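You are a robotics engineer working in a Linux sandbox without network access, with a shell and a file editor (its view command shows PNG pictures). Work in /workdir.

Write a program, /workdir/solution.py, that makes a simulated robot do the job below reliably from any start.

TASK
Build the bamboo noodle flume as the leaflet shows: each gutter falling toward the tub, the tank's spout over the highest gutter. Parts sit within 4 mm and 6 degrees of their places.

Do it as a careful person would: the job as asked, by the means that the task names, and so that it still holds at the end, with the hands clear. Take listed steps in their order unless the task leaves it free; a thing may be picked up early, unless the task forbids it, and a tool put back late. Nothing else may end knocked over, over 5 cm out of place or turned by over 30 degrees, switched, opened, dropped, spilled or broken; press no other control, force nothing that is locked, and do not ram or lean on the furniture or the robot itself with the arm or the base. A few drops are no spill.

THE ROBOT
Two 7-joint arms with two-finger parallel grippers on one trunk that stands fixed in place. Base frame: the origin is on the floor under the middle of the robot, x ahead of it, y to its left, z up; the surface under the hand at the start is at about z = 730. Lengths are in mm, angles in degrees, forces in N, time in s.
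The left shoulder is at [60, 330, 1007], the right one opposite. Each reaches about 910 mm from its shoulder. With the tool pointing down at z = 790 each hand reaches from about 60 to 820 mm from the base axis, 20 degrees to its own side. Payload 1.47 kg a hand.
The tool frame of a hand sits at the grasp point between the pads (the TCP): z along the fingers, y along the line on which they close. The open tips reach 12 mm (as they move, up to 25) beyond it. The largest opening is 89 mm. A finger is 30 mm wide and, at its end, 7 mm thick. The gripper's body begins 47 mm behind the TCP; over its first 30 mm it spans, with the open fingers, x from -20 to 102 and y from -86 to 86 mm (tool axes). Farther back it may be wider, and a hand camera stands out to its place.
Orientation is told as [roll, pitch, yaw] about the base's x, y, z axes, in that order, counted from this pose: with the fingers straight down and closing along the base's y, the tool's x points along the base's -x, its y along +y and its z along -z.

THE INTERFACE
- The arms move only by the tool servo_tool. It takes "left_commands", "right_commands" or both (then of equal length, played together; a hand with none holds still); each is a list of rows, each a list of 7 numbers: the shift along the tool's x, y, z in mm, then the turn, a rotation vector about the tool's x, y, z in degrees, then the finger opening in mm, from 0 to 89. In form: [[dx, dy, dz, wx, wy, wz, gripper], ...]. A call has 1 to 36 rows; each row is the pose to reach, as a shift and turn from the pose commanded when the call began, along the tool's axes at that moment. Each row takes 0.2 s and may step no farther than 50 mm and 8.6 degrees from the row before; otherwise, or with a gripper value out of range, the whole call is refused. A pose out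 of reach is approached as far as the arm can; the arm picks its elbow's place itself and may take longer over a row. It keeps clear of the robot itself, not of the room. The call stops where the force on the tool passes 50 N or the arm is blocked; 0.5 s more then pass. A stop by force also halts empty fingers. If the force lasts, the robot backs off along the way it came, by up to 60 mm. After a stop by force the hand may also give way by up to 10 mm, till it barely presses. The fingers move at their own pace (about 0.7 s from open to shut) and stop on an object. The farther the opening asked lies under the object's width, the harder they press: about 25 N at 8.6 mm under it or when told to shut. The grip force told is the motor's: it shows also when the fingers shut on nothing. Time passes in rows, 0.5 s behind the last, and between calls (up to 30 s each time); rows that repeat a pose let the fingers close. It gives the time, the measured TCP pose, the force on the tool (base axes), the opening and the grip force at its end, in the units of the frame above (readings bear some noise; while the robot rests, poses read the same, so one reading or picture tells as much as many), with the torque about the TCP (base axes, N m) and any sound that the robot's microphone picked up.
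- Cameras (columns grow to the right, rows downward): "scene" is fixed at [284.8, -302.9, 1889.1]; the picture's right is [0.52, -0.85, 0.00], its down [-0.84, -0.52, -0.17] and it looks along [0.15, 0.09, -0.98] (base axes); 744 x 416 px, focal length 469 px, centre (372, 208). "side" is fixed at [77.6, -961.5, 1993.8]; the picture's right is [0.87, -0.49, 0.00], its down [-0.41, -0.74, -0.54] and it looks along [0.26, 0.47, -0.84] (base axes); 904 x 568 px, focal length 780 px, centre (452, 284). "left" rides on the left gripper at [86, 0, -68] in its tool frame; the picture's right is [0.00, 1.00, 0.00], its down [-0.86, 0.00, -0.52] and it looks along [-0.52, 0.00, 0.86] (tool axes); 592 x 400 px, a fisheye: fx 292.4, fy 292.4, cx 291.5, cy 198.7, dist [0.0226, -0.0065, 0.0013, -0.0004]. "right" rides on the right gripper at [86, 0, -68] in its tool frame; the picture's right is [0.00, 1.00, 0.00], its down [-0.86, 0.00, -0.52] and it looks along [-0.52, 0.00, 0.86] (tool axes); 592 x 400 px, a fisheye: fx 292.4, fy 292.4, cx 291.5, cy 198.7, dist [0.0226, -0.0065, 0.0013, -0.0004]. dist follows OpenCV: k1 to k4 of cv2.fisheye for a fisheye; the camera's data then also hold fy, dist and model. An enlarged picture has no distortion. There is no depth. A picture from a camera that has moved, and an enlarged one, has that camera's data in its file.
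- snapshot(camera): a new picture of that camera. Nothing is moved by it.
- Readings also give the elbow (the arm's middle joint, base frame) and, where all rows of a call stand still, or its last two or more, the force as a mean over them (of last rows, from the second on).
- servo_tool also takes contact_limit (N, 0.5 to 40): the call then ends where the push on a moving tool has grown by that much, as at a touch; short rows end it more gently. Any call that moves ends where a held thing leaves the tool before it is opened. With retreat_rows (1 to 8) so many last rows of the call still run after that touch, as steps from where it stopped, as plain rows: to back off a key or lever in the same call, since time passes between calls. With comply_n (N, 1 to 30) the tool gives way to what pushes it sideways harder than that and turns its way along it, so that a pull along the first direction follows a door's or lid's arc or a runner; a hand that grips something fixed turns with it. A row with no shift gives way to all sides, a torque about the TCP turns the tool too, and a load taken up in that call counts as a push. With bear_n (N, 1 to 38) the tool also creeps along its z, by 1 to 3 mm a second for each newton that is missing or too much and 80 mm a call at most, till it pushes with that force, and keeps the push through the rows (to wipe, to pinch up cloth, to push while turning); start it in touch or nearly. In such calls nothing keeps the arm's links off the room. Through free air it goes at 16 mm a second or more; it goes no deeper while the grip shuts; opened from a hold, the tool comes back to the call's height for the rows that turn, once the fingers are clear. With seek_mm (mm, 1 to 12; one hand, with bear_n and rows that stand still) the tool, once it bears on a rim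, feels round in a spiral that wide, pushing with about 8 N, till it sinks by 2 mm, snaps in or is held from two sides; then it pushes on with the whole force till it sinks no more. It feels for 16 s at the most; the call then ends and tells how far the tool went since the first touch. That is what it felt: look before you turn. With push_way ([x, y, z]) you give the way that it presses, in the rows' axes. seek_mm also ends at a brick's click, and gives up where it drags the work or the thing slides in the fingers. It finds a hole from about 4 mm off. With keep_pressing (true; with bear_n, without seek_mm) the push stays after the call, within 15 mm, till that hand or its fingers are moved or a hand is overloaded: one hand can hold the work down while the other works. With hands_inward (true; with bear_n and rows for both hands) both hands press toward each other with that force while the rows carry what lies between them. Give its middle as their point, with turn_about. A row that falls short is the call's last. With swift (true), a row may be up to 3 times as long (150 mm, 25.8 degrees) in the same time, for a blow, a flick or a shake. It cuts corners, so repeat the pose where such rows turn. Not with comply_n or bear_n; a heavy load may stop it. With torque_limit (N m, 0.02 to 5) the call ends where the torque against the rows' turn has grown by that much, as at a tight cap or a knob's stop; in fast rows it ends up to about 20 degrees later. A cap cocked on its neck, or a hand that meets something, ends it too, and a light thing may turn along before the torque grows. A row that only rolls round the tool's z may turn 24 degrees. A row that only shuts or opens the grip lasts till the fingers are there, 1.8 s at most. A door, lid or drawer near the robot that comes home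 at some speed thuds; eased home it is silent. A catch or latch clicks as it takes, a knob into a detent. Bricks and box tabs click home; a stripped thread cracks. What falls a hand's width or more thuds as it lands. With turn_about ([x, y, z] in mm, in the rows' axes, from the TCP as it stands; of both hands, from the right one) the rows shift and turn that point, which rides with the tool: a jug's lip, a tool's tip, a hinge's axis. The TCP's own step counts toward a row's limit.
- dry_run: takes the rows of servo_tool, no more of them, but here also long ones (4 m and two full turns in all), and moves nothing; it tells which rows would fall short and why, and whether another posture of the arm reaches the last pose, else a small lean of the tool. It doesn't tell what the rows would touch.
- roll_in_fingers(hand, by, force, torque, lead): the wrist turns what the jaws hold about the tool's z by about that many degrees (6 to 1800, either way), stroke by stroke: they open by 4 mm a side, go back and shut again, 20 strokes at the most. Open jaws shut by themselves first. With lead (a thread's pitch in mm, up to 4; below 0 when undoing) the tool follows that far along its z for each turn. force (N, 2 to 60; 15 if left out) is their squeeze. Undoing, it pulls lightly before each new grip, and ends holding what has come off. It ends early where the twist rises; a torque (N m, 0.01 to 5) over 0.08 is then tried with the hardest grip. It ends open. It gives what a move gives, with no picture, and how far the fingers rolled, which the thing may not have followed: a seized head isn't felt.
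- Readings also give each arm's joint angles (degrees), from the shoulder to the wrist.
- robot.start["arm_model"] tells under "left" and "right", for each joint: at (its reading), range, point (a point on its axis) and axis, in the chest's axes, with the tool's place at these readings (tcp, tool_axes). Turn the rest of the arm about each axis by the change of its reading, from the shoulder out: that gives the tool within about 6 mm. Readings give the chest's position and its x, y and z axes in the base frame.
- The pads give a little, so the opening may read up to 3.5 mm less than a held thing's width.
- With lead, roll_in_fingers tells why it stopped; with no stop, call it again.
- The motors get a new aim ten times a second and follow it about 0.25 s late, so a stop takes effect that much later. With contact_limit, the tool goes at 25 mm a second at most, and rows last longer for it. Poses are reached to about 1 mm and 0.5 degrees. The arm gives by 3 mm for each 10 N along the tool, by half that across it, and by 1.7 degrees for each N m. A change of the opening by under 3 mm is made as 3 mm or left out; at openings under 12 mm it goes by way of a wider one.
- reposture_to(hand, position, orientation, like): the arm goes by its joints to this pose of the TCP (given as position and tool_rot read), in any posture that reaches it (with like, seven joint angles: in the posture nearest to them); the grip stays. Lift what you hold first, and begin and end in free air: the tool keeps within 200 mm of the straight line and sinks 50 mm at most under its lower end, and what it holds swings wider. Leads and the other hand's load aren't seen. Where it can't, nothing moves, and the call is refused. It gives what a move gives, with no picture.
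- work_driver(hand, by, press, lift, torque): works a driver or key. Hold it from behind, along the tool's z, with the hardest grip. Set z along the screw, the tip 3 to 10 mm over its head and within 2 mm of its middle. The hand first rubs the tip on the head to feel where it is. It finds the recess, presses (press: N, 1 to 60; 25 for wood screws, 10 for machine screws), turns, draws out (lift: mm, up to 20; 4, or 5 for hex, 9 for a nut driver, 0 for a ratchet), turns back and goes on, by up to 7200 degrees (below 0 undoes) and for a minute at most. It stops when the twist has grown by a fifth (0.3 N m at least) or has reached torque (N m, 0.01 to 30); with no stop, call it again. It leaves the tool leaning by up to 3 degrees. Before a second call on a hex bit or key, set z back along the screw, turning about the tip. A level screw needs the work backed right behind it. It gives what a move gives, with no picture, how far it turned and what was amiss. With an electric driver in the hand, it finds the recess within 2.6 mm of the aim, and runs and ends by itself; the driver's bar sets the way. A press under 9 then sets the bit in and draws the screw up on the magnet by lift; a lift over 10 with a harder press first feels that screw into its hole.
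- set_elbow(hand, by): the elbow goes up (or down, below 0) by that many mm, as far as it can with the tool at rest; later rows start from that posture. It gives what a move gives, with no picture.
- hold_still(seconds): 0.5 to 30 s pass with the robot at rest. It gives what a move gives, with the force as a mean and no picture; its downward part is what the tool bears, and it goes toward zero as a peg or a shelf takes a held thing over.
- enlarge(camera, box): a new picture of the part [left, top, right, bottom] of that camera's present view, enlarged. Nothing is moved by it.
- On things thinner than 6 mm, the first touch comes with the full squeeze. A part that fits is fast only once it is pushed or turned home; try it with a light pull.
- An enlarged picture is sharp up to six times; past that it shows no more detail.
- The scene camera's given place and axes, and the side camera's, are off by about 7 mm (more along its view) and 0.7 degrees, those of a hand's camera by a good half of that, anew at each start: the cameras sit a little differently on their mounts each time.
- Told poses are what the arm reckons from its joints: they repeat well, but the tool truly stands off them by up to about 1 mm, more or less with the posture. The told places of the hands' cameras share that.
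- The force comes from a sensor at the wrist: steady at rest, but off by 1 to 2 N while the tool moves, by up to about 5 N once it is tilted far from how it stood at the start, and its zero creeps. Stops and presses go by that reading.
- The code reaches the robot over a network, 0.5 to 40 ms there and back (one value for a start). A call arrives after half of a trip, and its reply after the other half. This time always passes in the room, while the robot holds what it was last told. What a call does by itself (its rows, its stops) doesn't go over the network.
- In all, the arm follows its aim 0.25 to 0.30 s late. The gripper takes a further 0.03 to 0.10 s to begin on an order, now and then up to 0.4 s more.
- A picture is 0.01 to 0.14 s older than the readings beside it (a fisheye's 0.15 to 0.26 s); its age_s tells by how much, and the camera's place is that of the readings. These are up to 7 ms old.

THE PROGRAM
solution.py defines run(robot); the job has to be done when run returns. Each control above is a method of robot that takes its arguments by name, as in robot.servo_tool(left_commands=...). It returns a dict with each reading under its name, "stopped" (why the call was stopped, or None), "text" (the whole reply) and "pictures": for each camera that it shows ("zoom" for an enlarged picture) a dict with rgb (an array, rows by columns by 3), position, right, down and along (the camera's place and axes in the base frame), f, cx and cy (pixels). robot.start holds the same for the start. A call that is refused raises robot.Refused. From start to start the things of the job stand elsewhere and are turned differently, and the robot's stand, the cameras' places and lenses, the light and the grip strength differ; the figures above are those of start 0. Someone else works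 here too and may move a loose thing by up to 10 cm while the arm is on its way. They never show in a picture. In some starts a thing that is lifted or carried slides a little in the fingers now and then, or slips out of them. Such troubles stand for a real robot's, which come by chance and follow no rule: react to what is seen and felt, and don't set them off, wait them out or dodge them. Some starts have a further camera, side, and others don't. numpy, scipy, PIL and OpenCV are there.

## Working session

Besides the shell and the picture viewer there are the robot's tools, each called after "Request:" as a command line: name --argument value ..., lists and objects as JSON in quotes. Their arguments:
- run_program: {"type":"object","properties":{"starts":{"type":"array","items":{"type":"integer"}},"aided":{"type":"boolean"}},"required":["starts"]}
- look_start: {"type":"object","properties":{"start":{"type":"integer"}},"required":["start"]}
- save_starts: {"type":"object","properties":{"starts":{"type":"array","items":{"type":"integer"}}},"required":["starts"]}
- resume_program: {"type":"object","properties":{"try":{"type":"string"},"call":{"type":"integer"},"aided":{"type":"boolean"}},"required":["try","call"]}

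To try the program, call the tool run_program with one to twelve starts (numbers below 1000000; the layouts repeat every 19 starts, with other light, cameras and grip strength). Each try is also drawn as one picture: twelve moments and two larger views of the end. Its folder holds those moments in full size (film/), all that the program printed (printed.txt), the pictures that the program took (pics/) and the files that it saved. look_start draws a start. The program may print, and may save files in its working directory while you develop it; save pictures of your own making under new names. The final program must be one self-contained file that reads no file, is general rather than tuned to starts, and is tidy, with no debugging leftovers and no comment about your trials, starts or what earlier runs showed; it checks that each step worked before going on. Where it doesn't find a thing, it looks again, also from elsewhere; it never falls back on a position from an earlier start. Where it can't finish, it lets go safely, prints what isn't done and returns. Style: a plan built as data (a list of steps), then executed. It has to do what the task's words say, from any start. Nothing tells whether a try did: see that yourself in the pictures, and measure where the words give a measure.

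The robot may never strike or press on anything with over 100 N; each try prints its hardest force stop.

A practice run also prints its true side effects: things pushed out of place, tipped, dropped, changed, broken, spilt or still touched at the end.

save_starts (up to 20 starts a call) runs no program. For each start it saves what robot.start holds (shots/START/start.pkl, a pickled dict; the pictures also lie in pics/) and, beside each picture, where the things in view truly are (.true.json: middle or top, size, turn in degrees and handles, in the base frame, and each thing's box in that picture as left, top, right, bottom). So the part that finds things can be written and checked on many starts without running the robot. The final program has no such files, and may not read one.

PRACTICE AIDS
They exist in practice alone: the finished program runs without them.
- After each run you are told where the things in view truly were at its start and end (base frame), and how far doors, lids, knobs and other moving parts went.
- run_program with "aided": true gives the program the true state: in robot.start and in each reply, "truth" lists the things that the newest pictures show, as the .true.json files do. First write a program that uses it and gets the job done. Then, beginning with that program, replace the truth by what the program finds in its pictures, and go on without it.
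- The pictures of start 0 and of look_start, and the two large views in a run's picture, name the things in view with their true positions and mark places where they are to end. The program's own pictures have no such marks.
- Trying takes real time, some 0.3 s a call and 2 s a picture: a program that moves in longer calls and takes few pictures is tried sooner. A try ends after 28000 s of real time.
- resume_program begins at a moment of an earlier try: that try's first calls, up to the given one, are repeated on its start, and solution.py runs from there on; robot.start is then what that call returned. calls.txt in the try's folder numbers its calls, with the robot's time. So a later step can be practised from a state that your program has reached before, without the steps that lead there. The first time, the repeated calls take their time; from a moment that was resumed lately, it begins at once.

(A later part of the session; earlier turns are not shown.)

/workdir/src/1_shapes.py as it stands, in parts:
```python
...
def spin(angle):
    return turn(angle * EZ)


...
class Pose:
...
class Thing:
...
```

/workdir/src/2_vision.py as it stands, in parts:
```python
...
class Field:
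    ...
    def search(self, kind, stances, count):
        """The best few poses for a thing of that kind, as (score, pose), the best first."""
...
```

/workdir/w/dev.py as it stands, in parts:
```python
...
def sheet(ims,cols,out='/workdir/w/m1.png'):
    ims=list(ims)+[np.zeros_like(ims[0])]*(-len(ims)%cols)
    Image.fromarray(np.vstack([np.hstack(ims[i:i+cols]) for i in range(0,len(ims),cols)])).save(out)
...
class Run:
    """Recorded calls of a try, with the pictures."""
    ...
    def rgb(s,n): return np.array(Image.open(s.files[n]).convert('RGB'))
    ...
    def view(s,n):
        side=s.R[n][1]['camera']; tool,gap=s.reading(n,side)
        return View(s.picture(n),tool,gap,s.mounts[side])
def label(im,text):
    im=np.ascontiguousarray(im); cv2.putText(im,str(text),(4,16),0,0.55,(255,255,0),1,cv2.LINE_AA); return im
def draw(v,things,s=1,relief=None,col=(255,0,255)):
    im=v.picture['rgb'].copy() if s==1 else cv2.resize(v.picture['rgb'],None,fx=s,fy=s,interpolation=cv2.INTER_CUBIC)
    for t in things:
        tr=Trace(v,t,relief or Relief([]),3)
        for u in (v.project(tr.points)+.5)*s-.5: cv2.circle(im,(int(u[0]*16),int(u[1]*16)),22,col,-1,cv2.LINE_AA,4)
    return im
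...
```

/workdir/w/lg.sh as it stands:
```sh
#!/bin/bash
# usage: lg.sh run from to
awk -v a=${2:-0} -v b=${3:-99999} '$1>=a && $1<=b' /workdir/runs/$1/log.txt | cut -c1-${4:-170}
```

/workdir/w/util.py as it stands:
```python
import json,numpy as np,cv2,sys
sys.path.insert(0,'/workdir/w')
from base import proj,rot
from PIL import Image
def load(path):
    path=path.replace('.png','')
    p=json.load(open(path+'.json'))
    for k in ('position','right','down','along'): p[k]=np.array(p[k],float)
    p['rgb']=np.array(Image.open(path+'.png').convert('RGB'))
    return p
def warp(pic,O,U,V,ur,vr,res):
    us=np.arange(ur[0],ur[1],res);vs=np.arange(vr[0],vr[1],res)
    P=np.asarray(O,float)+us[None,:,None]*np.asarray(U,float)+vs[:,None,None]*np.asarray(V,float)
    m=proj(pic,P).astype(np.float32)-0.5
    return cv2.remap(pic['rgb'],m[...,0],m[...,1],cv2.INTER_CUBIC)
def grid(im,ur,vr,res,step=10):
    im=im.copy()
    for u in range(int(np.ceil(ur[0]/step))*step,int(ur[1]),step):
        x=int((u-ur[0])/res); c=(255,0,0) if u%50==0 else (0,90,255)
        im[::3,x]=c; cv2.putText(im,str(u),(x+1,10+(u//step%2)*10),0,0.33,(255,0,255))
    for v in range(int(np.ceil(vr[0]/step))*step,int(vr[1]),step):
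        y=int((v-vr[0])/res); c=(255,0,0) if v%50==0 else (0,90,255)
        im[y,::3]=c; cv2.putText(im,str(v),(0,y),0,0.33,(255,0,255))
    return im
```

```bash
cd /workdir; grep -n "plan second cup" runs/012_start0/log.txt | head -3; n=$(grep "plan second cup" runs/012_start0/log.txt | head -1 | awk '{print $1}'); bash w/lg.sh 012_start0 $((n-6)) $((n+70)) 230; tail -1 runs/012_start*/log.txt
```

```text
302: 619 plan second cup right 2.84 True (338,-655,796 h-96 l10 r-6) (488,-276,807 h6 l10 r-6)
 619   robot: 5.25 times; it has an f, cx and cy of its own
 619 confirm <cup [313.8 -654.1 732.3] y0.0 t0> 1.00 [1.8 0.7 2.3]
 619 plan second cup right 2.84 True (338,-655,796 h-96 l10 r-6) (488,-276,807 h6 l10 r-6)
 624   robot: 4.02 times; it has an f, cx and cy of its own
 624 confirm <cup [314.3 -654.2 731.5] y0.0 t0> 1.00 [0.5 -0.1 -0.8]
 627 gap 9.30 [0.3 0.3 -0.4]
 630   robot: 2.74 times; it has an f, cx and cy of its own
 630 load cup 0.98 foot [-0.1 -1.4 -0.2] rot [-1.6 -0.2 -0.1] 9.30
 633   robot: stopped in row 20 (right hand): the held thing left the tool; the commanded pose is now the measured one
 633 SLIP <cup [492.3 -300.1 786.1] y101.9 t0> (487,-277,850 h6 l10 r-5)
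 640 elbow right 58.09 5.98 [-25.0 -45.0 55.0 150.0 19.0 41.0 40.0] [8.0 -28.0 24.0 150.0 -21.0 41.0 69.0] [0.1 -0.1 0.0]
 644 elbow right 63.97 5.65 [30.0 -48.0 -54.0 152.0 -20.0 41.0 -39.0] [-5.0 -30.0 -20.0 152.0 22.0 42.0 -71.0] [0.1 0.4 -0.5]
 686 TROUBLE second cup the cup slipped out of the fingerstail: option used in invalid context -- 1
```

```bash
cd /workdir && n=$(grep "plan middle gutter" runs/012_start15/log.txt | head -1 | awk '{print $1}'); bash w/lg.sh 012_start15 $((n+25)) 9999 170 | grep -v "robot:" | grep -v "no hand can" | tail -90
```

```text
 447 verify middle gutter 1.00 [0.1 -0.1 -0.3] [-0.1 -0.0 -0.2]
 453 confirm <gutter [442.6 -327.2 729.5] y89.4 t0> 0.10 [7.1 -8.5 -0.5]
 459 found <gutter [449.7 -291.7 730.0] y-89.8 t0> 1.27
 459 TROUBLE highest gutter the gutter wasn't where it had been
 462 elbow right 144.05 57.07 [-149.0 70.0 135.0 124.0 -53.0 105.0 50.0] [-174.0 50.0 138.0 128.0 -36.0 85.0 33.0] [-0.1 0.5 0.2]
 467 confirm <tank [723.8 107.2 730.7] y124.3 t0> 0.95 [-0.2 -0.4 0.7]
 467 plan tank left 8.09 True (724,109,804 h-101 l40 r0) (659,-27,960 h45 l40 r0)
 472 confirm <tank [722.4 106.4 730.6] y124.1 t0> 0.94 [-1.4 -0.8 -0.1]
 476 gap 52.00 [-0.5 -0.1 0.6]
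 479 load tank 0.81 foot [0.2 -1.3 -0.1] rot [-0.3 -0.1 0.4] 52.00
 484 load tank 0.83 foot [-1.4 1.8 -0.4] rot [-0.1 0.0 0.3] 52.00
 485 board 1.00 [-0.8 1.1 -0.0]
 490 lowered tank 0.76 [0.4 0.3] (0, 0)
 492 load tank 0.82 foot [0.2 0.0 0.5] rot [-0.0 0.1 0.1] 52.00
 496 board 0.97 [-0.1 0.2 1.2]
 497 verify tank 0.89 [2.3 0.3 1.1] [-0.0 -3.2 0.4]
 501 elbow left 117.93 5.27 [25.0 -65.0 -45.0 125.0 -49.0 99.0 46.0] [-37.0 -34.0 -17.0 130.0 -11.0 73.0 11.0] [-0.1 -0.6 -0.5]
 502 elbow right 57.07 57.84 [-174.0 50.0 138.0 128.0 -36.0 85.0 33.0] [-174.0 50.0 138.0 128.0 -36.0 85.0 34.0] [0.2 0.0 -0.1]
 505 elbow right 45.37 5.26 [-30.0 35.0 74.0 122.0 -57.0 38.0 39.0] [-6.0 16.0 46.0 126.0 -25.0 25.0 18.0] [0.4 -0.8 -0.1]
 508 confirm <lid [518.2 53.8 728.5] y0.0 t0> 0.99 [0.6 -0.2 -1.5]
 508 plan lid right 1.55 True (517,53,770 h36 l10 r0) (658,-25,1000 h30 l10 r0)
 513 confirm <lid [517.4 53.4 729.7] y0.0 t0> 0.98 [-0.8 -0.4 1.2]
 519 gap 17.20 [0.3 -0.7 -0.1]
 522 load lid 0.92 foot [0.5 -0.2 0.5] rot [-0.1 -0.6 0.0] 17.20
 526 load lid 0.79 foot [-0.0 -0.0 -0.4] rot [-0.0 0.0 0.0] 17.20
 527 board 0.98 [1.1 -0.6 0.2]
 529 lowered lid -0.20 [0.4 0.0] (0, 0)
 531 load lid 0.80 foot [-0.6 0.2 -0.3] rot [0.1 -0.6 -0.0] 17.20
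 535 board 0.99 [0.2 0.1 0.3]
 536 verify lid 0.87 [0.1 -0.1 -0.3] [-0.6 -0.2 0.0]
 542 confirm <cup [418.3 57.7 732.1] y0.0 t0> 1.00 [1.6 0.2 2.1]
 542 plan first cup right 2.10 True (438,44,796 h60 l10 r6) (589,-232,807 h-6 l10 r6)
 547 confirm <cup [418.8 57.9 731.8] y0.0 t0> 0.99 [0.6 0.1 -0.3]
 550 gap 9.20 [-0.3 -0.4 0.2]
 553 load cup 0.99 foot [0.8 1.0 0.4] rot [1.4 -0.4 0.3] 9.20
 559 load cup 0.89 foot [-0.1 0.6 -0.3] rot [-0.1 -0.0 -0.1] 9.20
 560 board 0.98 [-0.4 -0.6 0.1]
 565 lowered cup 1.39 [0.7 -0.5] (0, 0)
 567 load cup 0.15 foot [-2.3 0.3 -1.9] rot [-1.4 -0.6 -0.4] 9.20
 571 board 1.00 [0.1 0.2 0.2]
 572 verify first cup 0.94 [0.5 0.9 2.0] [-0.1 0.0 0.0]
 578 confirm <cup [484.3 -602.4 732.6] y0.0 t0> 1.00 [0.8 0.2 2.6]
 578 plan second cup right 1.52 True (484,-603,783 h24 l10 r0) (592,-349,793 h-6 l10 r0)
 582 confirm <cup [484.5 -602.2 731.8] y0.0 t0> 1.00 [0.1 0.2 -0.8]
 585 gap 55.30 [-0.1 -0.2 0.5]
 588 load cup 0.99 foot [-0.4 -0.7 -0.6] rot [-0.2 -0.2 -0.0] 55.30
 593 load cup 0.86 foot [0.2 -0.5 0.1] rot [-0.6 0.3 0.0] 54.70
 594 board 0.98 [0.4 -1.2 0.0]
 596 lowered cup 1.07 [0.1 0.7] (0, 0)
 598 load cup 0.17 foot [5.6 1.1 5.5] rot [-0.2 10.8 -0.0] 54.70
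 602 board 1.00 [-0.4 0.7 0.1]
 603 verify second cup 0.89 [-0.1 -0.6 2.0] [0.2 0.0 0.0]
 608 board 0.99 [-0.2 0.3 -0.1]
 609 verify basket 0.99 [-0.0 -1.0 2.8] [-1.3 -2.9 0.0]
 612 board 0.99 [0.5 0.2 0.2]
 613 verify post 6 1.00 [-0.7 0.5 1.1] [0.2 0.2 -0.0]
 616 board 0.99 [0.5 -0.1 0.1]
 617 verify post 5 1.00 [-0.1 0.1 0.8] [0.1 0.2 -0.0]
 620 board 1.00 [-0.5 -0.4 -0.2]
 621 verify lowest gutter 1.00 [0.2 -0.5 0.2] [0.1 -0.1 0.2]
 624 board 0.99 [0.2 0.1 -0.1]
 625 verify middle gutter 1.00 [-0.2 -0.6 0.2] [-0.0 -0.0 -0.3]
 628 board 0.98 [0.3 1.0 0.2]
 629 verify lid 0.97 [0.1 0.4 -0.8] [0.0 0.0 0.0]
 637 board 0.93 [-1.0 -1.5 -0.1]
 638 verify first cup 1.00 [-0.1 0.1 2.5] [-0.0 -0.0 -0.0]
 641 board 1.00 [-0.3 0.2 0.1]
 642 verify second cup 1.00 [0.1 -1.7 2.5] [0.1 0.0 0.0]
 649 board 0.98 [0.2 0.2 -0.0]
 650 verify basket 0.99 [0.1 -1.1 2.9] [-1.8 -3.5 -0.0]
 653 board 0.99 [0.6 0.2 -0.1]
 654 verify post 6 1.00 [-0.5 0.0 0.1] [-0.0 0.1 -0.0]
 657 board 0.99 [0.3 -0.0 0.0]
 658 verify post 5 1.00 [-0.3 0.2 0.8] [0.2 0.2 0.0]
 661 board 0.99 [-0.6 -0.3 0.1]
 662 verify lowest gutter 1.00 [0.2 -0.5 0.4] [-0.0 0.0 0.2]
 665 board 0.99 [0.5 0.1 -0.0]
 666 verify middle gutter 1.00 [-0.1 -0.5 0.3] [0.0 -0.0 -0.3]
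 669 board 1.00 [0.2 0.5 0.3]
 670 verify lid 0.99 [-0.3 0.4 -1.0] [0.1 0.0 0.0]
 677 board 0.96 [-0.8 -1.3 0.1]
 678 verify first cup 1.00 [-0.1 -0.0 2.8] [-0.1 -0.1 -0.0]
 681 board 1.00 [-0.6 0.6 0.1]
 682 verify second cup 1.00 [0.3 -1.7 2.8] [0.1 0.1 0.0]
 685 board 1.00 [0.2 -0.1 0.1]
 686 verify second cup 1.00 [0.2 -1.8 2.7] [0.1 0.0 0.0]
 689 board 1.00 [-0.0 -0.1 0.2]
 690 verify second cup 1.00 [0.1 -1.8 2.7] [0.2 0.1 0.0]
 694 elbow left 41.45 5.32 [-2.0 -45.0 -38.0 128.0 -31.0 81.0 29.0] [-36.0 -34.0 -17.0 130.0 -12.0 73.0 11.0] [0.3 0.0 0.3]
 694 real 1306.85 cpu 86.89
```

```bash
cd /workdir && cat > w/v.py <<'E'
from dev import *
# usage: v.py run cols scale call call ...  (next picture at or after each call)
r=Run(sys.argv[1]); cols=int(sys.argv[2]); s=float(sys.argv[3]); ims=[]
for a in sys.argv[4:]:
    n=min(k for k in r.files if k>=int(a)); im=r.rgb(n); W,H=int(592*s),int(400*s)
    k=min(W/im.shape[1],H/im.shape[0]); im=cv2.resize(im,None,fx=k,fy=k,interpolation=cv2.INTER_AREA if k<1 else cv2.INTER_CUBIC)[:H,:W]
    ims.append(label(np.pad(im,((0,H-im.shape[0]),(0,W-im.shape[1]),(0,0))),n))
sheet(ims,cols)
E
python3 w/v.py 012_start0 2 1 630 634 640 644; python3 - <<'E'
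import sys; sys.path.insert(0,'/workdir/w')
from dev import *
r=Run('012_start0')
print(r.R[633][2]['text'][:900])
for n in range(632,645):
    if r.R[n][2].get('truth'): print(n,[t for t in r.R[n][2]['truth'] if 'cup' in t['name']])
E
```

```text
clock: 850.9
left_position: [240.0, 640.7, 1080.6]
left_tool_rot: [-0.2, 10.1, -120.5]
left_contact_force: [-0.3, 0.1, 0.2]
left_ft_torque: [-0.01, -0.04, 0.0]
left_finger_gap: 70.4
left_grip_force: 0.1
left_joint angles: [-16.6, -38.7, -30.7, 129.2, -22.3, 76.1, 20.1]
left_elbow: [-89.0, 313.1, 1264.1]
right_position: [487.3, -276.8, 850.2]
right_tool_rot: [4.6, 10.0, -173.1]
right_contact_force: [0.0, -0.5, -0.1]
right_ft_torque: [0.08, -0.03, 0.02]
right_finger_gap: 0.0
right_grip_force: 20.2
right_joint angles: [-26.9, -2.7, 35.4, 144.0, -7.1, 28.5, 8.1]
right_elbow: [99.8, -316.0, 1302.1]
right joints allow a turn about the tool's z of: [220.0, -180.0]
chest position: [-0.1, -0.1, 1007.1]
chest axes: [[1.0, 0.0, 0.0], [0.0, 1.0, 0.0], [0.0, 0.0, 1.0]]
stopped in row 20 (right hand): the held thing left the tool; the commanded pose is now the measured one
632 [{'name': 'dipping cup', 'centre': [494.0, -158.0, 771.0], 'size': [56.0, 55.0, 55.0], 'yaw': 130.0, 'tilt': 0, 'foot_top_z': [743.0, 798.0]}]
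633 [{'name': 'dipping cup', 'centre': [494.0, -158.0, 771.0], 'size': [56.0, 55.0, 55.0], 'yaw': 130.0, 'tilt': 0, 'foot_top_z': [743.0, 798.0]}]
634 [{'name': 'dipping cup', 'centre': [494.0, -158.0, 771.0], 'size': [56.0, 55.0, 55.0], 'yaw': 130.0, 'tilt': 0, 'foot_top_z': [743.0, 798.0]}]
635 [{'name': 'dipping cup', 'centre': [494.0, -158.0, 771.0], 'size': [56.0, 55.0, 55.0], 'yaw': 130.0, 'tilt': 0, 'foot_top_z': [743.0, 798.0]}]
636 [{'name': 'dipping cup', 'centre': [494.0, -158.0, 771.0], 'size': [56.0, 55.0, 55.0], 'yaw': 130.0, 'tilt': 0, 'foot_top_z': [743.0, 798.0]}]
637 [{'name': 'dipping cup', 'centre': [494.0, -158.0, 771.0], 'size': [56.0, 55.0, 55.0], 'yaw': 130.0, 'tilt': 0, 'foot_top_z': [743.0, 798.0]}]
638 [{'name': 'dipping cup', 'centre': [494.0, -158.0, 771.0], 'size': [56.0, 55.0, 55.0], 'yaw': 130.0, 'tilt': 0, 'foot_top_z': [743.0, 798.0]}]
639 [{'name': 'dipping cup', 'centre': [494.0, -158.0, 771.0], 'size': [56.0, 55.0, 55.0], 'yaw': 130.0, 'tilt': 0, 'foot_top_z': [743.0, 798.0]}]
640 [{'name': 'dipping cup', 'centre': [494.0, -158.0, 771.0], 'size': [56.0, 55.0, 55.0], 'yaw': 130.0, 'tilt': 0, 'foot_top_z': [743.0, 798.0]}]
641 [{'name': 'dipping cup', 'centre': [494.0, -158.0, 771.0], 'size': [56.0, 55.0, 55.0], 'yaw': 130.0, 'tilt': 0, 'foot_top_z': [743.0, 798.0]}]
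642 [{'name': 'dipping cup', 'centre': [494.0, -158.0, 771.0], 'size': [56.0, 55.0, 55.0], 'yaw': 130.0, 'tilt': 0, 'foot_top_z': [743.0, 798.0]}]
643 [{'name': 'dipping cup', 'centre': [494.0, -158.0, 771.0], 'size': [56.0, 55.0, 55.0], 'yaw': 130.0, 'tilt': 0, 'foot_top_z': [743.0, 798.0]}]
644 [{'name': 'dipping cup', 'centre': [494.0, -158.0, 771.0], 'size': [56.0, 55.0, 55.0], 'yaw': 130.0, 'tilt': 0, 'foot_top_z': [743.0, 798.0]}]
```

View /workdir/w/m1.png

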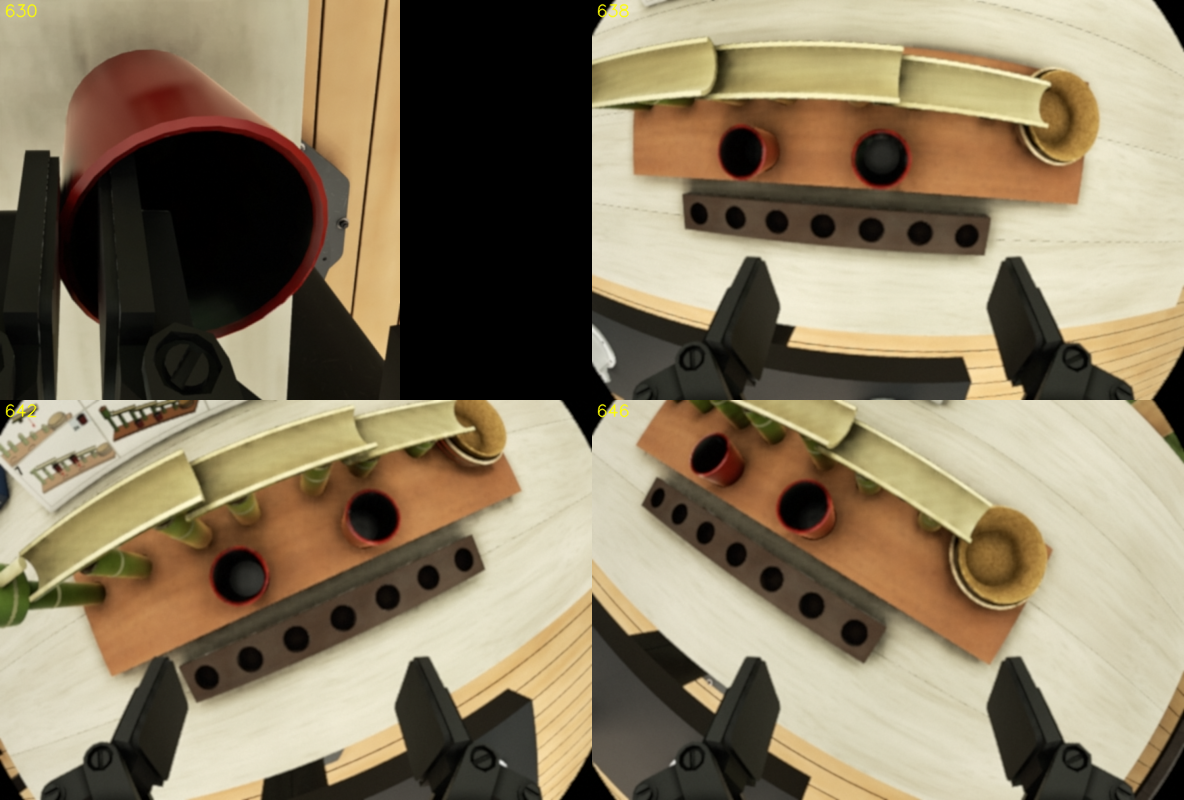

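```bash
cd /workdir && n=$(grep "SLIP" runs/012_start3/log.txt | head -1 | awk '{print $1}'); bash w/lg.sh 012_start3 $((n-12)) $((n+60)) 200 | grep -v "times; it"; grep -h -B3 "left the tool" runs/010_start3/log.txt | cut -c1-200; for s in 0 2 3 9 12 15; do tail -n 1 runs/012_start$s/log.txt; done
```

```text
 219 confirm <long post [404.6 -407.7 737.1] y0.0 t0> 0.98 [-0.1 0.5 -0.3]
 222 gap 28.00 [0.3 -0.2 0.7]
 225 load long post 0.97 foot [0.1 0.6 0.4] rot [-0.2 0.1 -0.0] 28.00
 227   robot: heard: thud | stopped in row 11 (right hand): the held thing left the tool; the commanded pose is now the measured one
 227 SLIP <long post [531.2 -235.6 849.4] y72.7 t0> (532,-236,959 h1 l-0 r-0)
 235 found <long post [507.8 -270.4 750.0] y0.0 t0> 1.08
 235 TROUBLE post 5 the long post slipped out of the fingers
 239 confirm <long post [507.8 -270.2 749.6] y0.0 t0> 1.00 [0.0 0.1 -0.4]
 239 plan post 5 right 0.05 True (508,-270,859 h12 l-0 r0) (560,-196,846 h18 l-0 r0)
 244 confirm <long post [507.5 -270.2 750.3] y0.0 t0> 0.97 [-0.3 0.0 0.6]
 250 gap 27.60 [0.8 0.3 0.4]
 253 load long post 0.97 foot [-0.1 -0.4 0.5] rot [0.4 -0.1 0.0] 27.60
 258 load long post 0.97 foot [-0.1 -0.5 -0.1] rot [-0.0 0.1 -0.0] 27.60
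 259 board 0.98 [2.2 -0.5 0.3]
 261   robot: stopped in row 13 (right hand): the force on the tool changed by as much as was asked; the commanded pose now lies on the row's line, as far along as the tool got
 261 lowered long post 0.50 [0.2 0.0] (0, 0)
 263 load long post 0.90 foot [-0.2 0.1 -0.1] rot [-0.0 -0.1 0.0] 27.60
 267 board 0.99 [-0.1 0.1 0.4]
 268 verify post 5 0.99 [-0.0 0.2 0.5] [0.0 0.0 -0.0]
 274 confirm <medium post [321.1 19.1 729.7] y0.0 t0> 1.00 [1.0 0.2 -0.3]
 274 plan post 4 right 0.93 True (322,18,809 h108 l10 r0) (562,-257,816 h66 l10 r0)
 279 confirm <medium post [321.6 19.1 730.0] y0.0 t0> 0.95 [0.4 0.1 0.3]
 282 gap 28.00 [-0.2 0.1 0.1]
 285 load medium post 0.90 foot [-0.2 -0.7 0.9] rot [0.6 -0.2 0.0] 28.00
 186 plan post 6 left 0.38 True (406,-241,849 h-60 l10 r0) (563,-114,849 h-78 l10 r-0)
 190 confirm <long post [406.8 -241.4 737.0] y0.0 t0> 0.94 [0.1 0.2 0.0] 0.99
 195 gap 27.60 [0.7 -0.5 -0.4]
 198   robot: heard: thud | stopped in row 10 (left hand): the held thing left the tool; the commanded pose is now the measured one
1256 real 2107.16 cpu 83.99
 827 real 1499.16 cpu 54.99
 730 real 1339.28 cpu 50.05
 689 real 1244.92 cpu 47.58
 790 real 1492.93 cpu 61.85
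 694 real 1306.85 cpu 86.89
```

```bash
cd /workdir && cat > w/odd.py <<'E'
import sys,re,glob,numpy as np
# prints the unusual lines of logs
for d in sorted(glob.glob(f'/workdir/runs/{sys.argv[1]}*')):
    print('==',d.split('/')[-1]); el=0; last=None
    for l in open(d+'/log.txt'):
        w=l.split(); A=[np.array(a.split(),float) for a in re.findall(r'\[([-\d. e]*)\]',l)]; show=False
        if len(w)<2: continue
        k=w[1]
        if k=='robot:': show='times; it' not in l and 'touch' not in l and 'push' not in l
        elif k=='load': show=float(l.split(' foot')[0].split()[-1])<0.7 or np.linalg.norm(A[0])>3.5 or np.abs(A[1]).max()>4
        elif k=='confirm': show=float(l.split('> ')[1].split()[0])<0.8 or np.linalg.norm(A[1])>6
        elif k=='board': show=float(w[2])<0.85 or np.linalg.norm(A[0])>3
        elif k=='verify': show=float(l.split(' [')[0].split()[-1])<0.75 or np.linalg.norm(A[0])>2.6 or np.abs(A[1]).max()>3
        elif k=='lowered': show=abs(float(l.split(' [')[0].split()[-1]))>2.3
        elif k=='elbow': el+=1; show=float(w[4])>60
        elif k=='plan': show=float(re.search(r'(left|right) ([\d.]+)',l).group(2))>6
        elif k in('gap','mounts'): show=False
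        elif k=='found': show=int(w[0])>110
        else: show=True
        if len(sys.argv)>2 and re.search(sys.argv[2],l): show=False
        if show and l[5:]!=last: print(l.rstrip()[:165]); last=l[5:]
    print('   elbows',el)
E
python3 w/odd.py 012 'verify (first|second|basket)|load cup 0.[0-4]|no cup|no hand'
```

```text
== 012_start0
  96   robot: stopped in row 10 (right hand): the force on the tool changed by as much as was asked; the commanded pose now lies on the row's line, as far along as t
 166   robot: stopped in row 13 (left hand): the force on the tool changed by as much as was asked; the commanded pose now lies on the row's line, as far along as th
 240   robot: stopped in row 13 (right hand): the force on the tool changed by as much as was asked; the commanded pose now lies on the row's line, as far along as t
 308   robot: stopped in row 12 (right hand): the force on the tool changed by as much as was asked; the commanded pose now lies on the row's line, as far along as t
 343   robot: stopped in row 13 (right hand): the force on the tool changed by as much as was asked; the commanded pose now lies on the row's line, as far along as t
 375 load short post 0.96 foot [-1.2 -0.1 -6.9] rot [-0.4 -0.4 0.0] 27.20
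 381   robot: stopped in row 13 (right hand): the force on the tool changed by as much as was asked; the commanded pose now lies on the row's line, as far along as t
 383 load short post 0.67 foot [0.1 0.1 0.2] rot [-0.1 -0.0 -0.0] 27.20
 415   robot: stopped in row 12 (right hand): the force on the tool changed by as much as was asked; the commanded pose now lies on the row's line, as far along as t
 425   robot: right hand out of reach, approached as far as the arm can: row 1
 456   robot: stopped in row 12 (right hand): the force on the tool changed by as much as was asked; the commanded pose now lies on the row's line, as far along as t
 492   robot: stopped in row 12 (left hand): the force on the tool changed by as much as was asked; the commanded pose now lies on the row's line, as far along as th
 565   robot: stopped in row 10 (right hand): the force on the tool changed by as much as was asked; the commanded pose now lies on the row's line, as far along as t
 603   robot: stopped in row 10 (left hand): the force on the tool changed by as much as was asked; the commanded pose now lies on the row's line, as far along as th
 633   robot: stopped in row 20 (right hand): the held thing left the tool; the commanded pose is now the measured one
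 633 SLIP <cup [492.3 -300.1 786.1] y101.9 t0> (487,-277,850 h6 l10 r-5)
 686 TROUBLE second cup the cup slipped out of the fingers
 936 board 0.82 [0.5 0.3 -0.0]
 952 board 0.80 [-0.3 0.1 0.1]
1237 board 0.80 [-0.0 0.4 0.0]
1253 board 0.80 [-0.1 -0.0 0.0]
1256 real 2107.16 cpu 83.99
   elbows 33
== 012_start12
  76 absent <tub [796.5 -542.5 730.1] y0.0 t0> 0.09
  84 TROUBLE tub the tub wasn't where it had been
 183   robot: stopped in row 13 (right hand): the force on the tool changed by as much as was asked; the commanded pose now lies on the row's line, as far along as t
 250   robot: stopped in row 12 (right hand): the force on the tool changed by as much as was asked; the commanded pose now lies on the row's line, as far along as t
 318   robot: stopped in row 13 (right hand): the force on the tool changed by as much as was asked; the commanded pose now lies on the row's line, as far along as t
 320 load medium post 0.79 foot [-4.6 0.4 1.5] rot [0.5 -4.3 0.0] 27.50
 353   robot: stopped in row 13 (left hand): the force on the tool changed by as much as was asked; the commanded pose now lies on the row's line, as far along as th
 391   robot: stopped in row 12 (left hand): the force on the tool changed by as much as was asked; the commanded pose now lies on the row's line, as far along as th
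 431   robot: stopped in row 12 (right hand): the force on the tool changed by as much as was asked; the commanded pose now lies on the row's line, as far along as t
 483 plan highest gutter right 6.08 True (471,-101,765 h90 l-0 r0) (658,-278,888 h-91 l-0 r0)
 503   robot: stopped in row 12 (right hand): the force on the tool changed by as much as was asked; the commanded pose now lies on the row's line, as far along as t
 542   robot: stopped in row 6 (left hand): the force on the tool changed by as much as was asked; the commanded pose now lies on the row's line, as far along as the
 576   robot: stopped in row 12 (right hand): the force on the tool changed by as much as was asked; the commanded pose now lies on the row's line, as far along as t
 614   robot: stopped in row 6 (left hand): the force on the tool changed by as much as was asked; the commanded pose now lies on the row's line, as far along as the
 650   robot: stopped in row 10 (right hand): the force on the tool changed by as much as was asked; the commanded pose now lies on the row's line, as far along as t
 664 plan first cup right 8.58 True (522,-361,796 h-84 l10 r6) (748,-218,807 h77 l10 r6)
 684   robot: stopped in row 10 (right hand): the force on the tool changed by as much as was asked; the commanded pose now lies on the row's line, as far along as t
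 698 plan second cup right 11.20 True (541,267,798 h-0 l40 r6) (754,-78,808 h88 l40 r6)
 711 load cup 0.97 foot [-0.9 3.3 0.8] rot [2.6 -0.8 0.5] 7.20
 716 load cup 0.95 foot [-4.1 -0.9 -1.5] rot [-1.4 -4.2 -0.1] 6.80
 723   robot: stopped in row 8 (right hand): the force on the tool changed by as much as was asked; the commanded pose now lies on the row's line, as far along as th
 723 lowered cup 5.41 [0.7 0.4] (0, 0)
 724   robot: stopped in row 7 (right hand): the force on the tool changed by as much as was asked; the commanded pose now lies on the row's line, as far along as th
 724 pressed cup 3.13 [0.7 -0.7] (0, 0)
 732   robot: stopped in row 8 (right hand): the force on the tool changed by as much as was asked; the commanded pose now lies on the row's line, as far along as th
 732 lowered cup 5.32 [1.1 -0.4] (0, 0)
 733 pressed cup 0.50 [1.5 -1.0] (0, 0)
 735 load cup 0.94 foot [-4.2 4.2 3.3] rot [5.2 -3.7 1.3] 6.80
 738 load cup 0.98 foot [5.9 5.2 2.3] rot [8.2 7.6 1.7] 6.80
 748   robot: stopped in row 10 (right hand): the force on the tool changed by as much as was asked; the commanded pose now lies on the row's line, as far along as t
 790 real 1492.93 cpu 61.85
   elbows 6
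== 012_start15
  92   robot: stopped in row 9 (right hand): the force on the tool changed by as much as was asked; the commanded pose now lies on the row's line, as far along as th
 164   robot: stopped in row 13 (right hand): the force on the tool changed by as much as was asked; the commanded pose now lies on the row's line, as far along as t
 299 load medium post 0.84 foot [-4.7 1.3 0.6] rot [0.5 -3.2 -0.0] 28.10
 332   robot: stopped in row 13 (right hand): the force on the tool changed by as much as was asked; the commanded pose now lies on the row's line, as far along as t
 399   robot: stopped in row 12 (right hand): the force on the tool changed by as much as was asked; the commanded pose now lies on the row's line, as far along as t
 430 load gutter 0.96 foot [-0.4 -4.7 1.2] rot [-8.2 -0.4 0.5] 43.20
 440   robot: stopped in row 12 (right hand): the force on the tool changed by as much as was asked; the commanded pose now lies on the row's line, as far along as t
 453 confirm <gutter [442.6 -327.2 729.5] y89.4 t0> 0.10 [7.1 -8.5 -0.5]
 459 found <gutter [449.7 -291.7 730.0] y-89.8 t0> 1.27
 459 TROUBLE highest gutter the gutter wasn't where it had been
 462   robot: right hand out of reach, approached as far as the arm can: row 1
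 467 plan tank left 8.09 True (724,109,804 h-101 l40 r0) (659,-27,960 h45 l40 r0)
 490   robot: stopped in row 12 (left hand): the force on the tool changed by as much as was asked; the commanded pose now lies on the row's line, as far along as th
 497 verify tank 0.89 [2.3 0.3 1.1] [-0.0 -3.2 0.4]
 502   robot: right hand out of reach, approached as far as the arm can: row 1
 529   robot: stopped in row 10 (right hand): the force on the tool changed by as much as was asked; the commanded pose now lies on the row's line, as far along as t
 694 real 1306.85 cpu 86.89
   elbows 9
== 012_start2
  91   robot: stopped in row 10 (right hand): the force on the tool changed by as much as was asked; the commanded pose now lies on the row's line, as far along as t
 162   robot: stopped in row 13 (left hand): the force on the tool changed by as much as was asked; the commanded pose now lies on the row's line, as far along as th
 200   robot: stopped in row 13 (right hand): the force on the tool changed by as much as was asked; the commanded pose now lies on the row's line, as far along as t
 234 load long post 0.95 foot [-2.8 0.1 5.6] rot [0.1 -4.1 -0.0] 27.90
 237 load long post 0.96 foot [2.8 0.2 -5.1] rot [-0.1 3.9 -0.0] 27.90
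 243   robot: stopped in row 13 (right hand): the force on the tool changed by as much as was asked; the commanded pose now lies on the row's line, as far along as t
 291 load medium post 0.62 foot [-0.6 0.1 0.2] rot [-0.1 -0.4 0.0] 27.90
 321   robot: stopped in row 13 (right hand): the force on the tool changed by as much as was asked; the commanded pose now lies on the row's line, as far along as t
 323 load medium post 0.94 foot [-2.2 -0.1 6.0] rot [0.1 -6.2 -0.0] 27.60
 326 load medium post 0.95 foot [2.0 -0.1 -6.0] rot [-0.3 6.0 0.0] 27.60
 329   robot: stopped in row 13 (right hand): the force on the tool changed by as much as was asked; the commanded pose now lies on the row's line, as far along as t
 331 load medium post 0.92 foot [-1.7 0.0 7.0] rot [0.2 -6.2 -0.0] 27.60
 334 load medium post 0.95 foot [1.6 -0.2 -7.3] rot [-0.2 6.2 0.0] 27.60
 340   robot: stopped in row 8 (right hand): the force on the tool changed by as much as was asked; the commanded pose now lies on the row's line, as far along as th
 340 lowered medium post 11.02 [1.1 -0.1] [1.6 0.0]
 341 pressed medium post -0.08 [1.0 0.0] [1.6 0.0]
 378   robot: stopped in row 13 (right hand): the force on the tool changed by as much as was asked; the commanded pose now lies on the row's line, as far along as t
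 380 load short post 0.80 foot [5.3 -0.7 12.7] rot [-0.6 4.2 -0.1] 27.90
 383 load short post 0.95 foot [-4.7 0.6 -12.4] rot [0.5 -4.1 -0.0] 27.90
 387   robot: stopped in row 13 (right hand): the force on the tool changed by as much as was asked; the commanded pose now lies on the row's line, as far along as t
 404 absent <gutter [436.0 -197.3 730.0] y-89.0 t0> 0.39
 412 found <gutter [435.9 -197.6 730.0] y-89.0 t0> 1.27
 412 TROUBLE post 1 the gutter wasn't where it had been
 441   robot: stopped in row 13 (right hand): the force on the tool changed by as much as was asked; the commanded pose now lies on the row's line, as far along as t
 443 load short post 0.55 foot [-0.1 -0.4 0.3] rot [-0.2 0.0 -0.0] 27.60
 476   robot: stopped in row 12 (right hand): the force on the tool changed by as much as was asked; the commanded pose now lies on the row's line, as far along as t
 521 plan highest gutter right 11.16 True (436,-200,768 h91 l15 r0) (660,-41,892 h90 l15 r0)
 540   robot: stopped in row 12 (right hand): the force on the tool changed by as much as was asked; the commanded pose now lies on the row's line, as far along as t
 576   robot: stopped in row 12 (left hand): the force on the tool changed by as much as was asked; the commanded pose now lies on the row's line, as far along as th
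 610   robot: stopped in row 10 (left hand): the force on the tool changed by as much as was asked; the commanded pose now lies on the row's line, as far along as th
 634 load cup 0.98 foot [3.0 2.3 0.5] rot [2.4 0.3 0.7] 8.70
 643   robot: stopped in row 10 (left hand): the force on the tool changed by as much as was asked; the commanded pose now lies on the row's line, as far along as th
 644 pressed cup 2.25 [0.2 -0.4] (0, 0)
 681   robot: stopped in row 10 (right hand): the force on the tool changed by as much as was asked; the commanded pose now lies on the row's line, as far along as t
 731 board 0.88 [0.0 -5.0 -0.3]
 735 board 0.97 [0.4 5.0 0.4]
 770   robot: stopped in row 10 (right hand): the force on the tool changed by as much as was asked; the commanded pose now lies on the row's line, as far along as t
 827 real 1499.16 cpu 54.99
   elbows 6
== 012_start3
 162   robot: stopped in row 13 (right hand): the force on the tool changed by as much as was asked; the commanded pose now lies on the row's line, as far along as t
 198   robot: stopped in row 13 (left hand): the force on the tool changed by as much as was asked; the commanded pose now lies on the row's line, as far along as th
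 227   robot: heard: thud | stopped in row 11 (right hand): the held thing left the tool; the commanded pose is now the measured one
 227 SLIP <long post [531.2 -235.6 849.4] y72.7 t0> (532,-236,959 h1 l-0 r-0)
 235 found <long post [507.8 -270.4 750.0] y0.0 t0> 1.08
 235 TROUBLE post 5 the long post slipped out of the fingers
 261   robot: stopped in row 13 (right hand): the force on the tool changed by as much as was asked; the commanded pose now lies on the row's line, as far along as t
 296 load medium post 0.62 foot [0.4 0.0 0.2] rot [-0.0 0.0 -0.0] 28.00
 326   robot: stopped in row 13 (right hand): the force on the tool changed by as much as was asked; the commanded pose now lies on the row's line, as far along as t
 431   robot: stopped in row 11 (right hand): the force on the tool changed by as much as was asked; the commanded pose now lies on the row's line, as far along as t
 461 load gutter 0.99 foot [-0.1 -2.4 -0.4] rot [-4.4 -0.3 0.0] 43.50
 468   robot: stopped in row 12 (right hand): the force on the tool changed by as much as was asked; the commanded pose now lies on the row's line, as far along as t
 506   robot: stopped in row 12 (left hand): the force on the tool changed by as much as was asked; the commanded pose now lies on the row's line, as far along as th
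 545   robot: stopped in row 12 (right hand): the force on the tool changed by as much as was asked; the commanded pose now lies on the row's line, as far along as t
 576   robot: stopped in row 10 (right hand): the force on the tool changed by as much as was asked; the commanded pose now lies on the row's line, as far along as t
 610 board 1.00 [-1.7 3.2 -0.5]
 622   robot: stopped in row 8 (left hand): the force on the tool changed by as much as was asked; the commanded pose now lies on the row's line, as far along as the
 622 lowered cup 6.76 [0.4 -0.2] (0, 0)
 630   robot: stopped in row 10 (left hand): the force on the tool changed by as much as was asked; the commanded pose now lies on the row's line, as far along as th
 632 load cup 0.94 foot [0.8 -0.5 2.7] rot [-0.4 5.1 -0.0] 54.50
 635 load cup 1.00 foot [-0.5 0.5 -2.7] rot [0.3 -4.6 -0.0] 54.50
 638   robot: stopped in row 8 (left hand): the force on the tool changed by as much as was asked; the commanded pose now lies on the row's line, as far along as the
 638 lowered cup 6.88 [2.3 -1.0] [1.6 0.0]
 646   robot: stopped in row 10 (left hand): the force on the tool changed by as much as was asked; the commanded pose now lies on the row's line, as far along as th
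 683   robot: stopped in row 10 (right hand): the force on the tool changed by as much as was asked; the commanded pose now lies on the row's line, as far along as t
 685 load cup 0.66 foot [-0.0 -0.0 0.0] rot [0.2 -0.1 0.0] 9.20
 730 real 1339.28 cpu 50.05
   elbows 2
== 012_start9
  88 load tub 0.91 foot [-2.3 1.8 -6.6] rot [-1.5 0.3 -0.9] 7.90
  97   robot: stopped in row 10 (right hand): the force on the tool changed by as much as was asked; the commanded pose now lies on the row's line, as far along as t
 172   robot: stopped in row 13 (left hand): the force on the tool changed by as much as was asked; the commanded pose now lies on the row's line, as far along as th
 250   robot: stopped in row 13 (right hand): the force on the tool changed by as much as was asked; the commanded pose now lies on the row's line, as far along as t
 282   robot: stopped in row 12 (right hand): the force on the tool changed by as much as was asked; the commanded pose now lies on the row's line, as far along as t
 284 load medium post 0.53 foot [0.4 0.4 0.1] rot [0.2 0.0 -0.0] 27.90
 317   robot: stopped in row 12 (right hand): the force on the tool changed by as much as was asked; the commanded pose now lies on the row's line, as far along as t
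 319 load medium post 0.87 foot [-3.7 -0.1 0.3] rot [-0.2 -2.7 0.0] 27.50
 351   robot: stopped in row 13 (right hand): the force on the tool changed by as much as was asked; the commanded pose now lies on the row's line, as far along as t
 386   robot: stopped in row 12 (right hand): the force on the tool changed by as much as was asked; the commanded pose now lies on the row's line, as far along as t
 498   robot: right hand out of reach, approached as far as the arm can: row 1
 498 elbow right 108.17 62.18 [-158.0 62.0 135.0 126.0 -48.0 97.0 44.0] [-173.0 51.0 138.0 128.0 -38.0 86.0 35.0] [-0.1 0.0 -0.3]
 522 board 0.84 [-0.4 -0.6 0.6]
 525   robot: stopped in row 12 (left hand): the force on the tool changed by as much as was asked; the commanded pose now lies on the row's line, as far along as th
 541 absent <lid [542.7 312.6 729.8] y0.0 t0> 0.00
 549 found <lid [466.9 336.2 730.0] y0.0 t0> 1.22
 549 TROUBLE lid the lid wasn't where it had been
 574   robot: stopped in row 10 (left hand): the force on the tool changed by as much as was asked; the commanded pose now lies on the row's line, as far along as th
 610   robot: stopped in row 9 (left hand): the force on the tool changed by as much as was asked; the commanded pose now lies on the row's line, as far along as the
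 622   robot: right hand out of reach, approached as far as the arm can: row 1
 649   robot: stopped in row 9 (right hand): the force on the tool changed by as much as was asked; the commanded pose now lies on the row's line, as far along as th
 678 verify lid 0.98 [-0.3 2.3 -1.7] [-0.0 0.1 0.0]
 689   robot: right hand out of reach, approached as far as the arm can: row 1
 689 elbow right 110.61 63.70 [-157.0 63.0 135.0 126.0 -48.0 97.0 45.0] [-172.0 51.0 137.0 127.0 -38.0 87.0 35.0] [0.2 -0.2 -0.5]
 689 real 1244.92 cpu 47.58
   elbows 10
```

```bash
cd /workdir && sed -i "s/show='times; it' not in l and 'touch' not in l and 'push' not in l/show='times; it' not in l and 'as much as was asked' not in l/" w/odd.py && cat > w/t9.py <<'E'
from dev import *
ims=[]
for run,n,p,yaw in (('012_start3',610,[538,-316,730],-90),('012_start2',731,[637,-200,730],-90),('012_start9',522,[522,-223,730],-90),('012_start0',936,[537,-250,730],-90)):
    r=Run(run); v=r.view(n); b=Thing('board',Pose(p,spin(yaw)))
    ims.append(label(draw(v,[b]),f'{run} {n}'))
sheet(ims,2)
E
python3 w/t9.py; cat w/bundle.py | head -50; cat w/b_rest.py | head -40
```

```text
exec(open('/workdir/w/dev.py').read())
class T_:
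    def __init__(s,shape,pose): s.shape,s.pose=shape,pose
    @property
    def middle(s): return s.pose.out(s.shape.height/2*EZ)
def bundle(make,theta,free,obs,iters=(2.0,1.2,0.8,0.5,0.4,0.3,0.3),reach0=6):
    """obs: list of [view, pose, key]; make(theta,key)->shape"""
    theta=dict(theta)
    for o in obs:   # coarse pose first
        t=T_(make(theta,o[2]),o[1]); W=motions(4*np.eye(3),3*np.eye(3) if t.shape.period else 3*o[1].R.T[:2])
        if reach0: q=fit(t,[o[0]],Relief([]),W,reach0); o[1]=t.pose
    for width in iters:
        nf=len(free); N=nf+6*len(obs); H=np.zeros((N,N)); g=np.zeros(N); stats=[]
        shapes={k:[make(theta,k)]+[make({**theta,f:theta[f]+1e-4},k) for f in free] for k in {o[2] for o in obs}}
        for i,(v,pose,key) in enumerate(obs):
            sh=shapes[key]; t=T_(sh[0],pose); tr=Trace(v,t,Relief([]),3.0)
            if not len(tr.points): continue
            eye=pose.into(v.camera.p); P0=pose.out(sh[0].outline(eye)[0])
            idx=[np.argmin(np.linalg.norm(P0-p,axis=1)) for p in tr.points]
            J=np.zeros((len(idx),N))
            for j in range(nf):
                P1=pose.out(sh[j+1].outline(eye)[0])
                if len(P1)==len(P0): J[:,j]=((P1-P0)[idx]*tr.across).sum(1)/1e-4
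            J[:,nf+6*i:nf+6*i+6]=tr.rates(t.middle)
            off,w=tr.edges(0.0,width); w=w/(1+(off/(0.6*width))**2)/tr.sigma**2
            H+=J.T*w@J; g+=J.T@(w*off); stats.append(round(float(np.mean(np.abs(off)<0.3)),2))
        H+=np.diag([0.5]*nf+[0.3]*(N-nf)); x=np.linalg.solve(H,g)
        for j,f in enumerate(free): theta[f]+=x[j]
        for i,o in enumerate(obs):
            d=x[nf+6*i:nf+6*i+6]; o[1]=o[1].turned(turn(d[3:]),o[1].out(shapes[o[2]][0].height/2*EZ)).shifted(d[:3])
    sd=np.sqrt(np.diag(np.linalg.inv(H)))
    print(' '.join(f'{f}={theta[f]:.2f}±{sd[j]:.2f}' for j,f in enumerate(free))); print(stats)
    return theta
def showfit(make,theta,obs,cols=4,size=470):
    sheet([label(cv2.resize(draw(v,[T_(make(theta,k),p)]),(size,size),interpolation=cv2.INTER_AREA),k) for v,p,k in obs],cols)
def inhand(r,n,key,holder=None,slide=0):
    v=r.view(n); tool=r.reading(n,holder)[0] if holder else v.tool
    if holder:
        gap=r.reading(n,holder)[1]; v=v.without(*[tool.out(p) for p in finger_parts(round(gap))])
    p=tool*held_at(r,n); return [v,p.shifted(-slide*p.R[:,2]),key]
exec(open('/workdir/w/bundle.py').read())
a=Run('011_start0'); b=Run('011_start2')
def onT(r,n,kind):
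    l=[l for l in r.log if f' confirm <{kind} [' in l and int(l.split()[0])<=n][-1]; m=re.search(r'\[([^\]]*)\] y([-\d.]+)',l)
    return [r.view(n),Pose(np.array(m[1].split(),float),spin(float(m[2]))),'table']
rng=np.random.default_rng(0)
def pre(mk,th,obs):
  for o in obs:
    best=(0,None)
    for k in range(25):
        s=mk(th,o[2]); t=T_(s,o[1].shifted(rng.normal(0,2.5,3)*(k>0))); q=fit(t,[o[0]],Relief([]),motions(3*np.eye(3),4*np.eye(3) if s.period else 4*o[1].R.T[:2]),5)
        if q>best[0]: best=(q,t.pose)
    o[1]=best[1]
def tank(t,key):
    s=Shape('t',360)
    s.add_lathe([(0,0),(27,0),(27,t['n1']),(27,t['n2']),(27,t['H']),(t['ri'],t['H']),(t['ri'],20),(0,20)],rims=(1,2,3,4,5),walls=(1,3))
    s.add_lathe([(0,0),(t['rs'],0),(t['rs'],t['L']),(0,t['L'])],rims=(2,),walls=(1,),frame=Pose([27,0,t['zs']],turn((90+t['dip'])*EY))); return s
th=dict(H=80,ri=22.1,n1=12,n2=15,rs=5,L=31,zs=30,dip=18)
o1=[inhand(a,343,'h',slide=17),inhand(a,372,'h',slide=17),inhand(b,575,'h'),inhand(a,351,'s','left',17),inhand(a,357,'s','left',17),inhand(a,363,'s','left',17),onT(a,329,'tank'),onT(b,561,'tank')]
pre(tank,th,o1); th=bundle(tank,th,list(th),o1,reach0=0); I=[draw(v,[T_(tank(th,k),p)]) for v,p,k in o1[:6:1]]
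for o in o1[-2:]: print(o[1].p,Rotation.from_matrix(o[1].R).as_euler('ZYX',degrees=True))
def lid(t,key):
    s=Shape('l'); s.add_lathe([(0,0),(t['rp0'],0),(t['rp'],t['hp']),(28,t['hp']),(28,t['h1']),(t['r2'],t['h2']),(t['rk'],t['h2']),(t['rk'],t['hk']),(t['rk2'],t['H']),(0,t['H'])],rims=(1,3,4,7),walls=(6,)); return s
th=dict(rp0=19.5,rp=21,hp=6,h1=11,r2=26,h2=13,rk=8.3,hk=25,rk2=6.5,H=27)
o2=[inhand(a,489,'h'),inhand(a,520,'h'),inhand(b,688,'h'),inhand(a,499,'s','right'),inhand(a,505,'s','right'),inhand(a,511,'s','right'),onT(a,475,'lid'),onT(b,678,'lid')]
pre(lid,th,o2); th=bundle(lid,th,['rp0','hp','h1','rk','hk'],o2,reach0=0); I+=[draw(v,[T_(lid(th,k),p)]) for v,p,k in [o2[i] for i in (0,3,4,6)]]
def cup(t,key):
    s=Shape('c'); s.add_lathe([(0,0),(t['rf'],0),(t['R'],55),(t['ri'],55),(19,4),(0,4)],rims=(1,2,3),walls=(1,)); return s
th=dict(rf=22,R=27.7,ri=25)
o3=[inhand(a,551,'h'),inhand(b,808,'h'),inhand(a,561,'s','right'),inhand(a,573,'s','right'),onT(a,540,'cup'),onT(b,798,'cup')]
pre(cup,th,o3); th=bundle(cup,th,list(th),o3,reach0=0); I+=[draw(v,[T_(cup(th,k),p)]) for v,p,k in o3[1:3]]
sheet([cv2.resize(i,(450,450),interpolation=cv2.INTER_AREA) for i in I],4)
```

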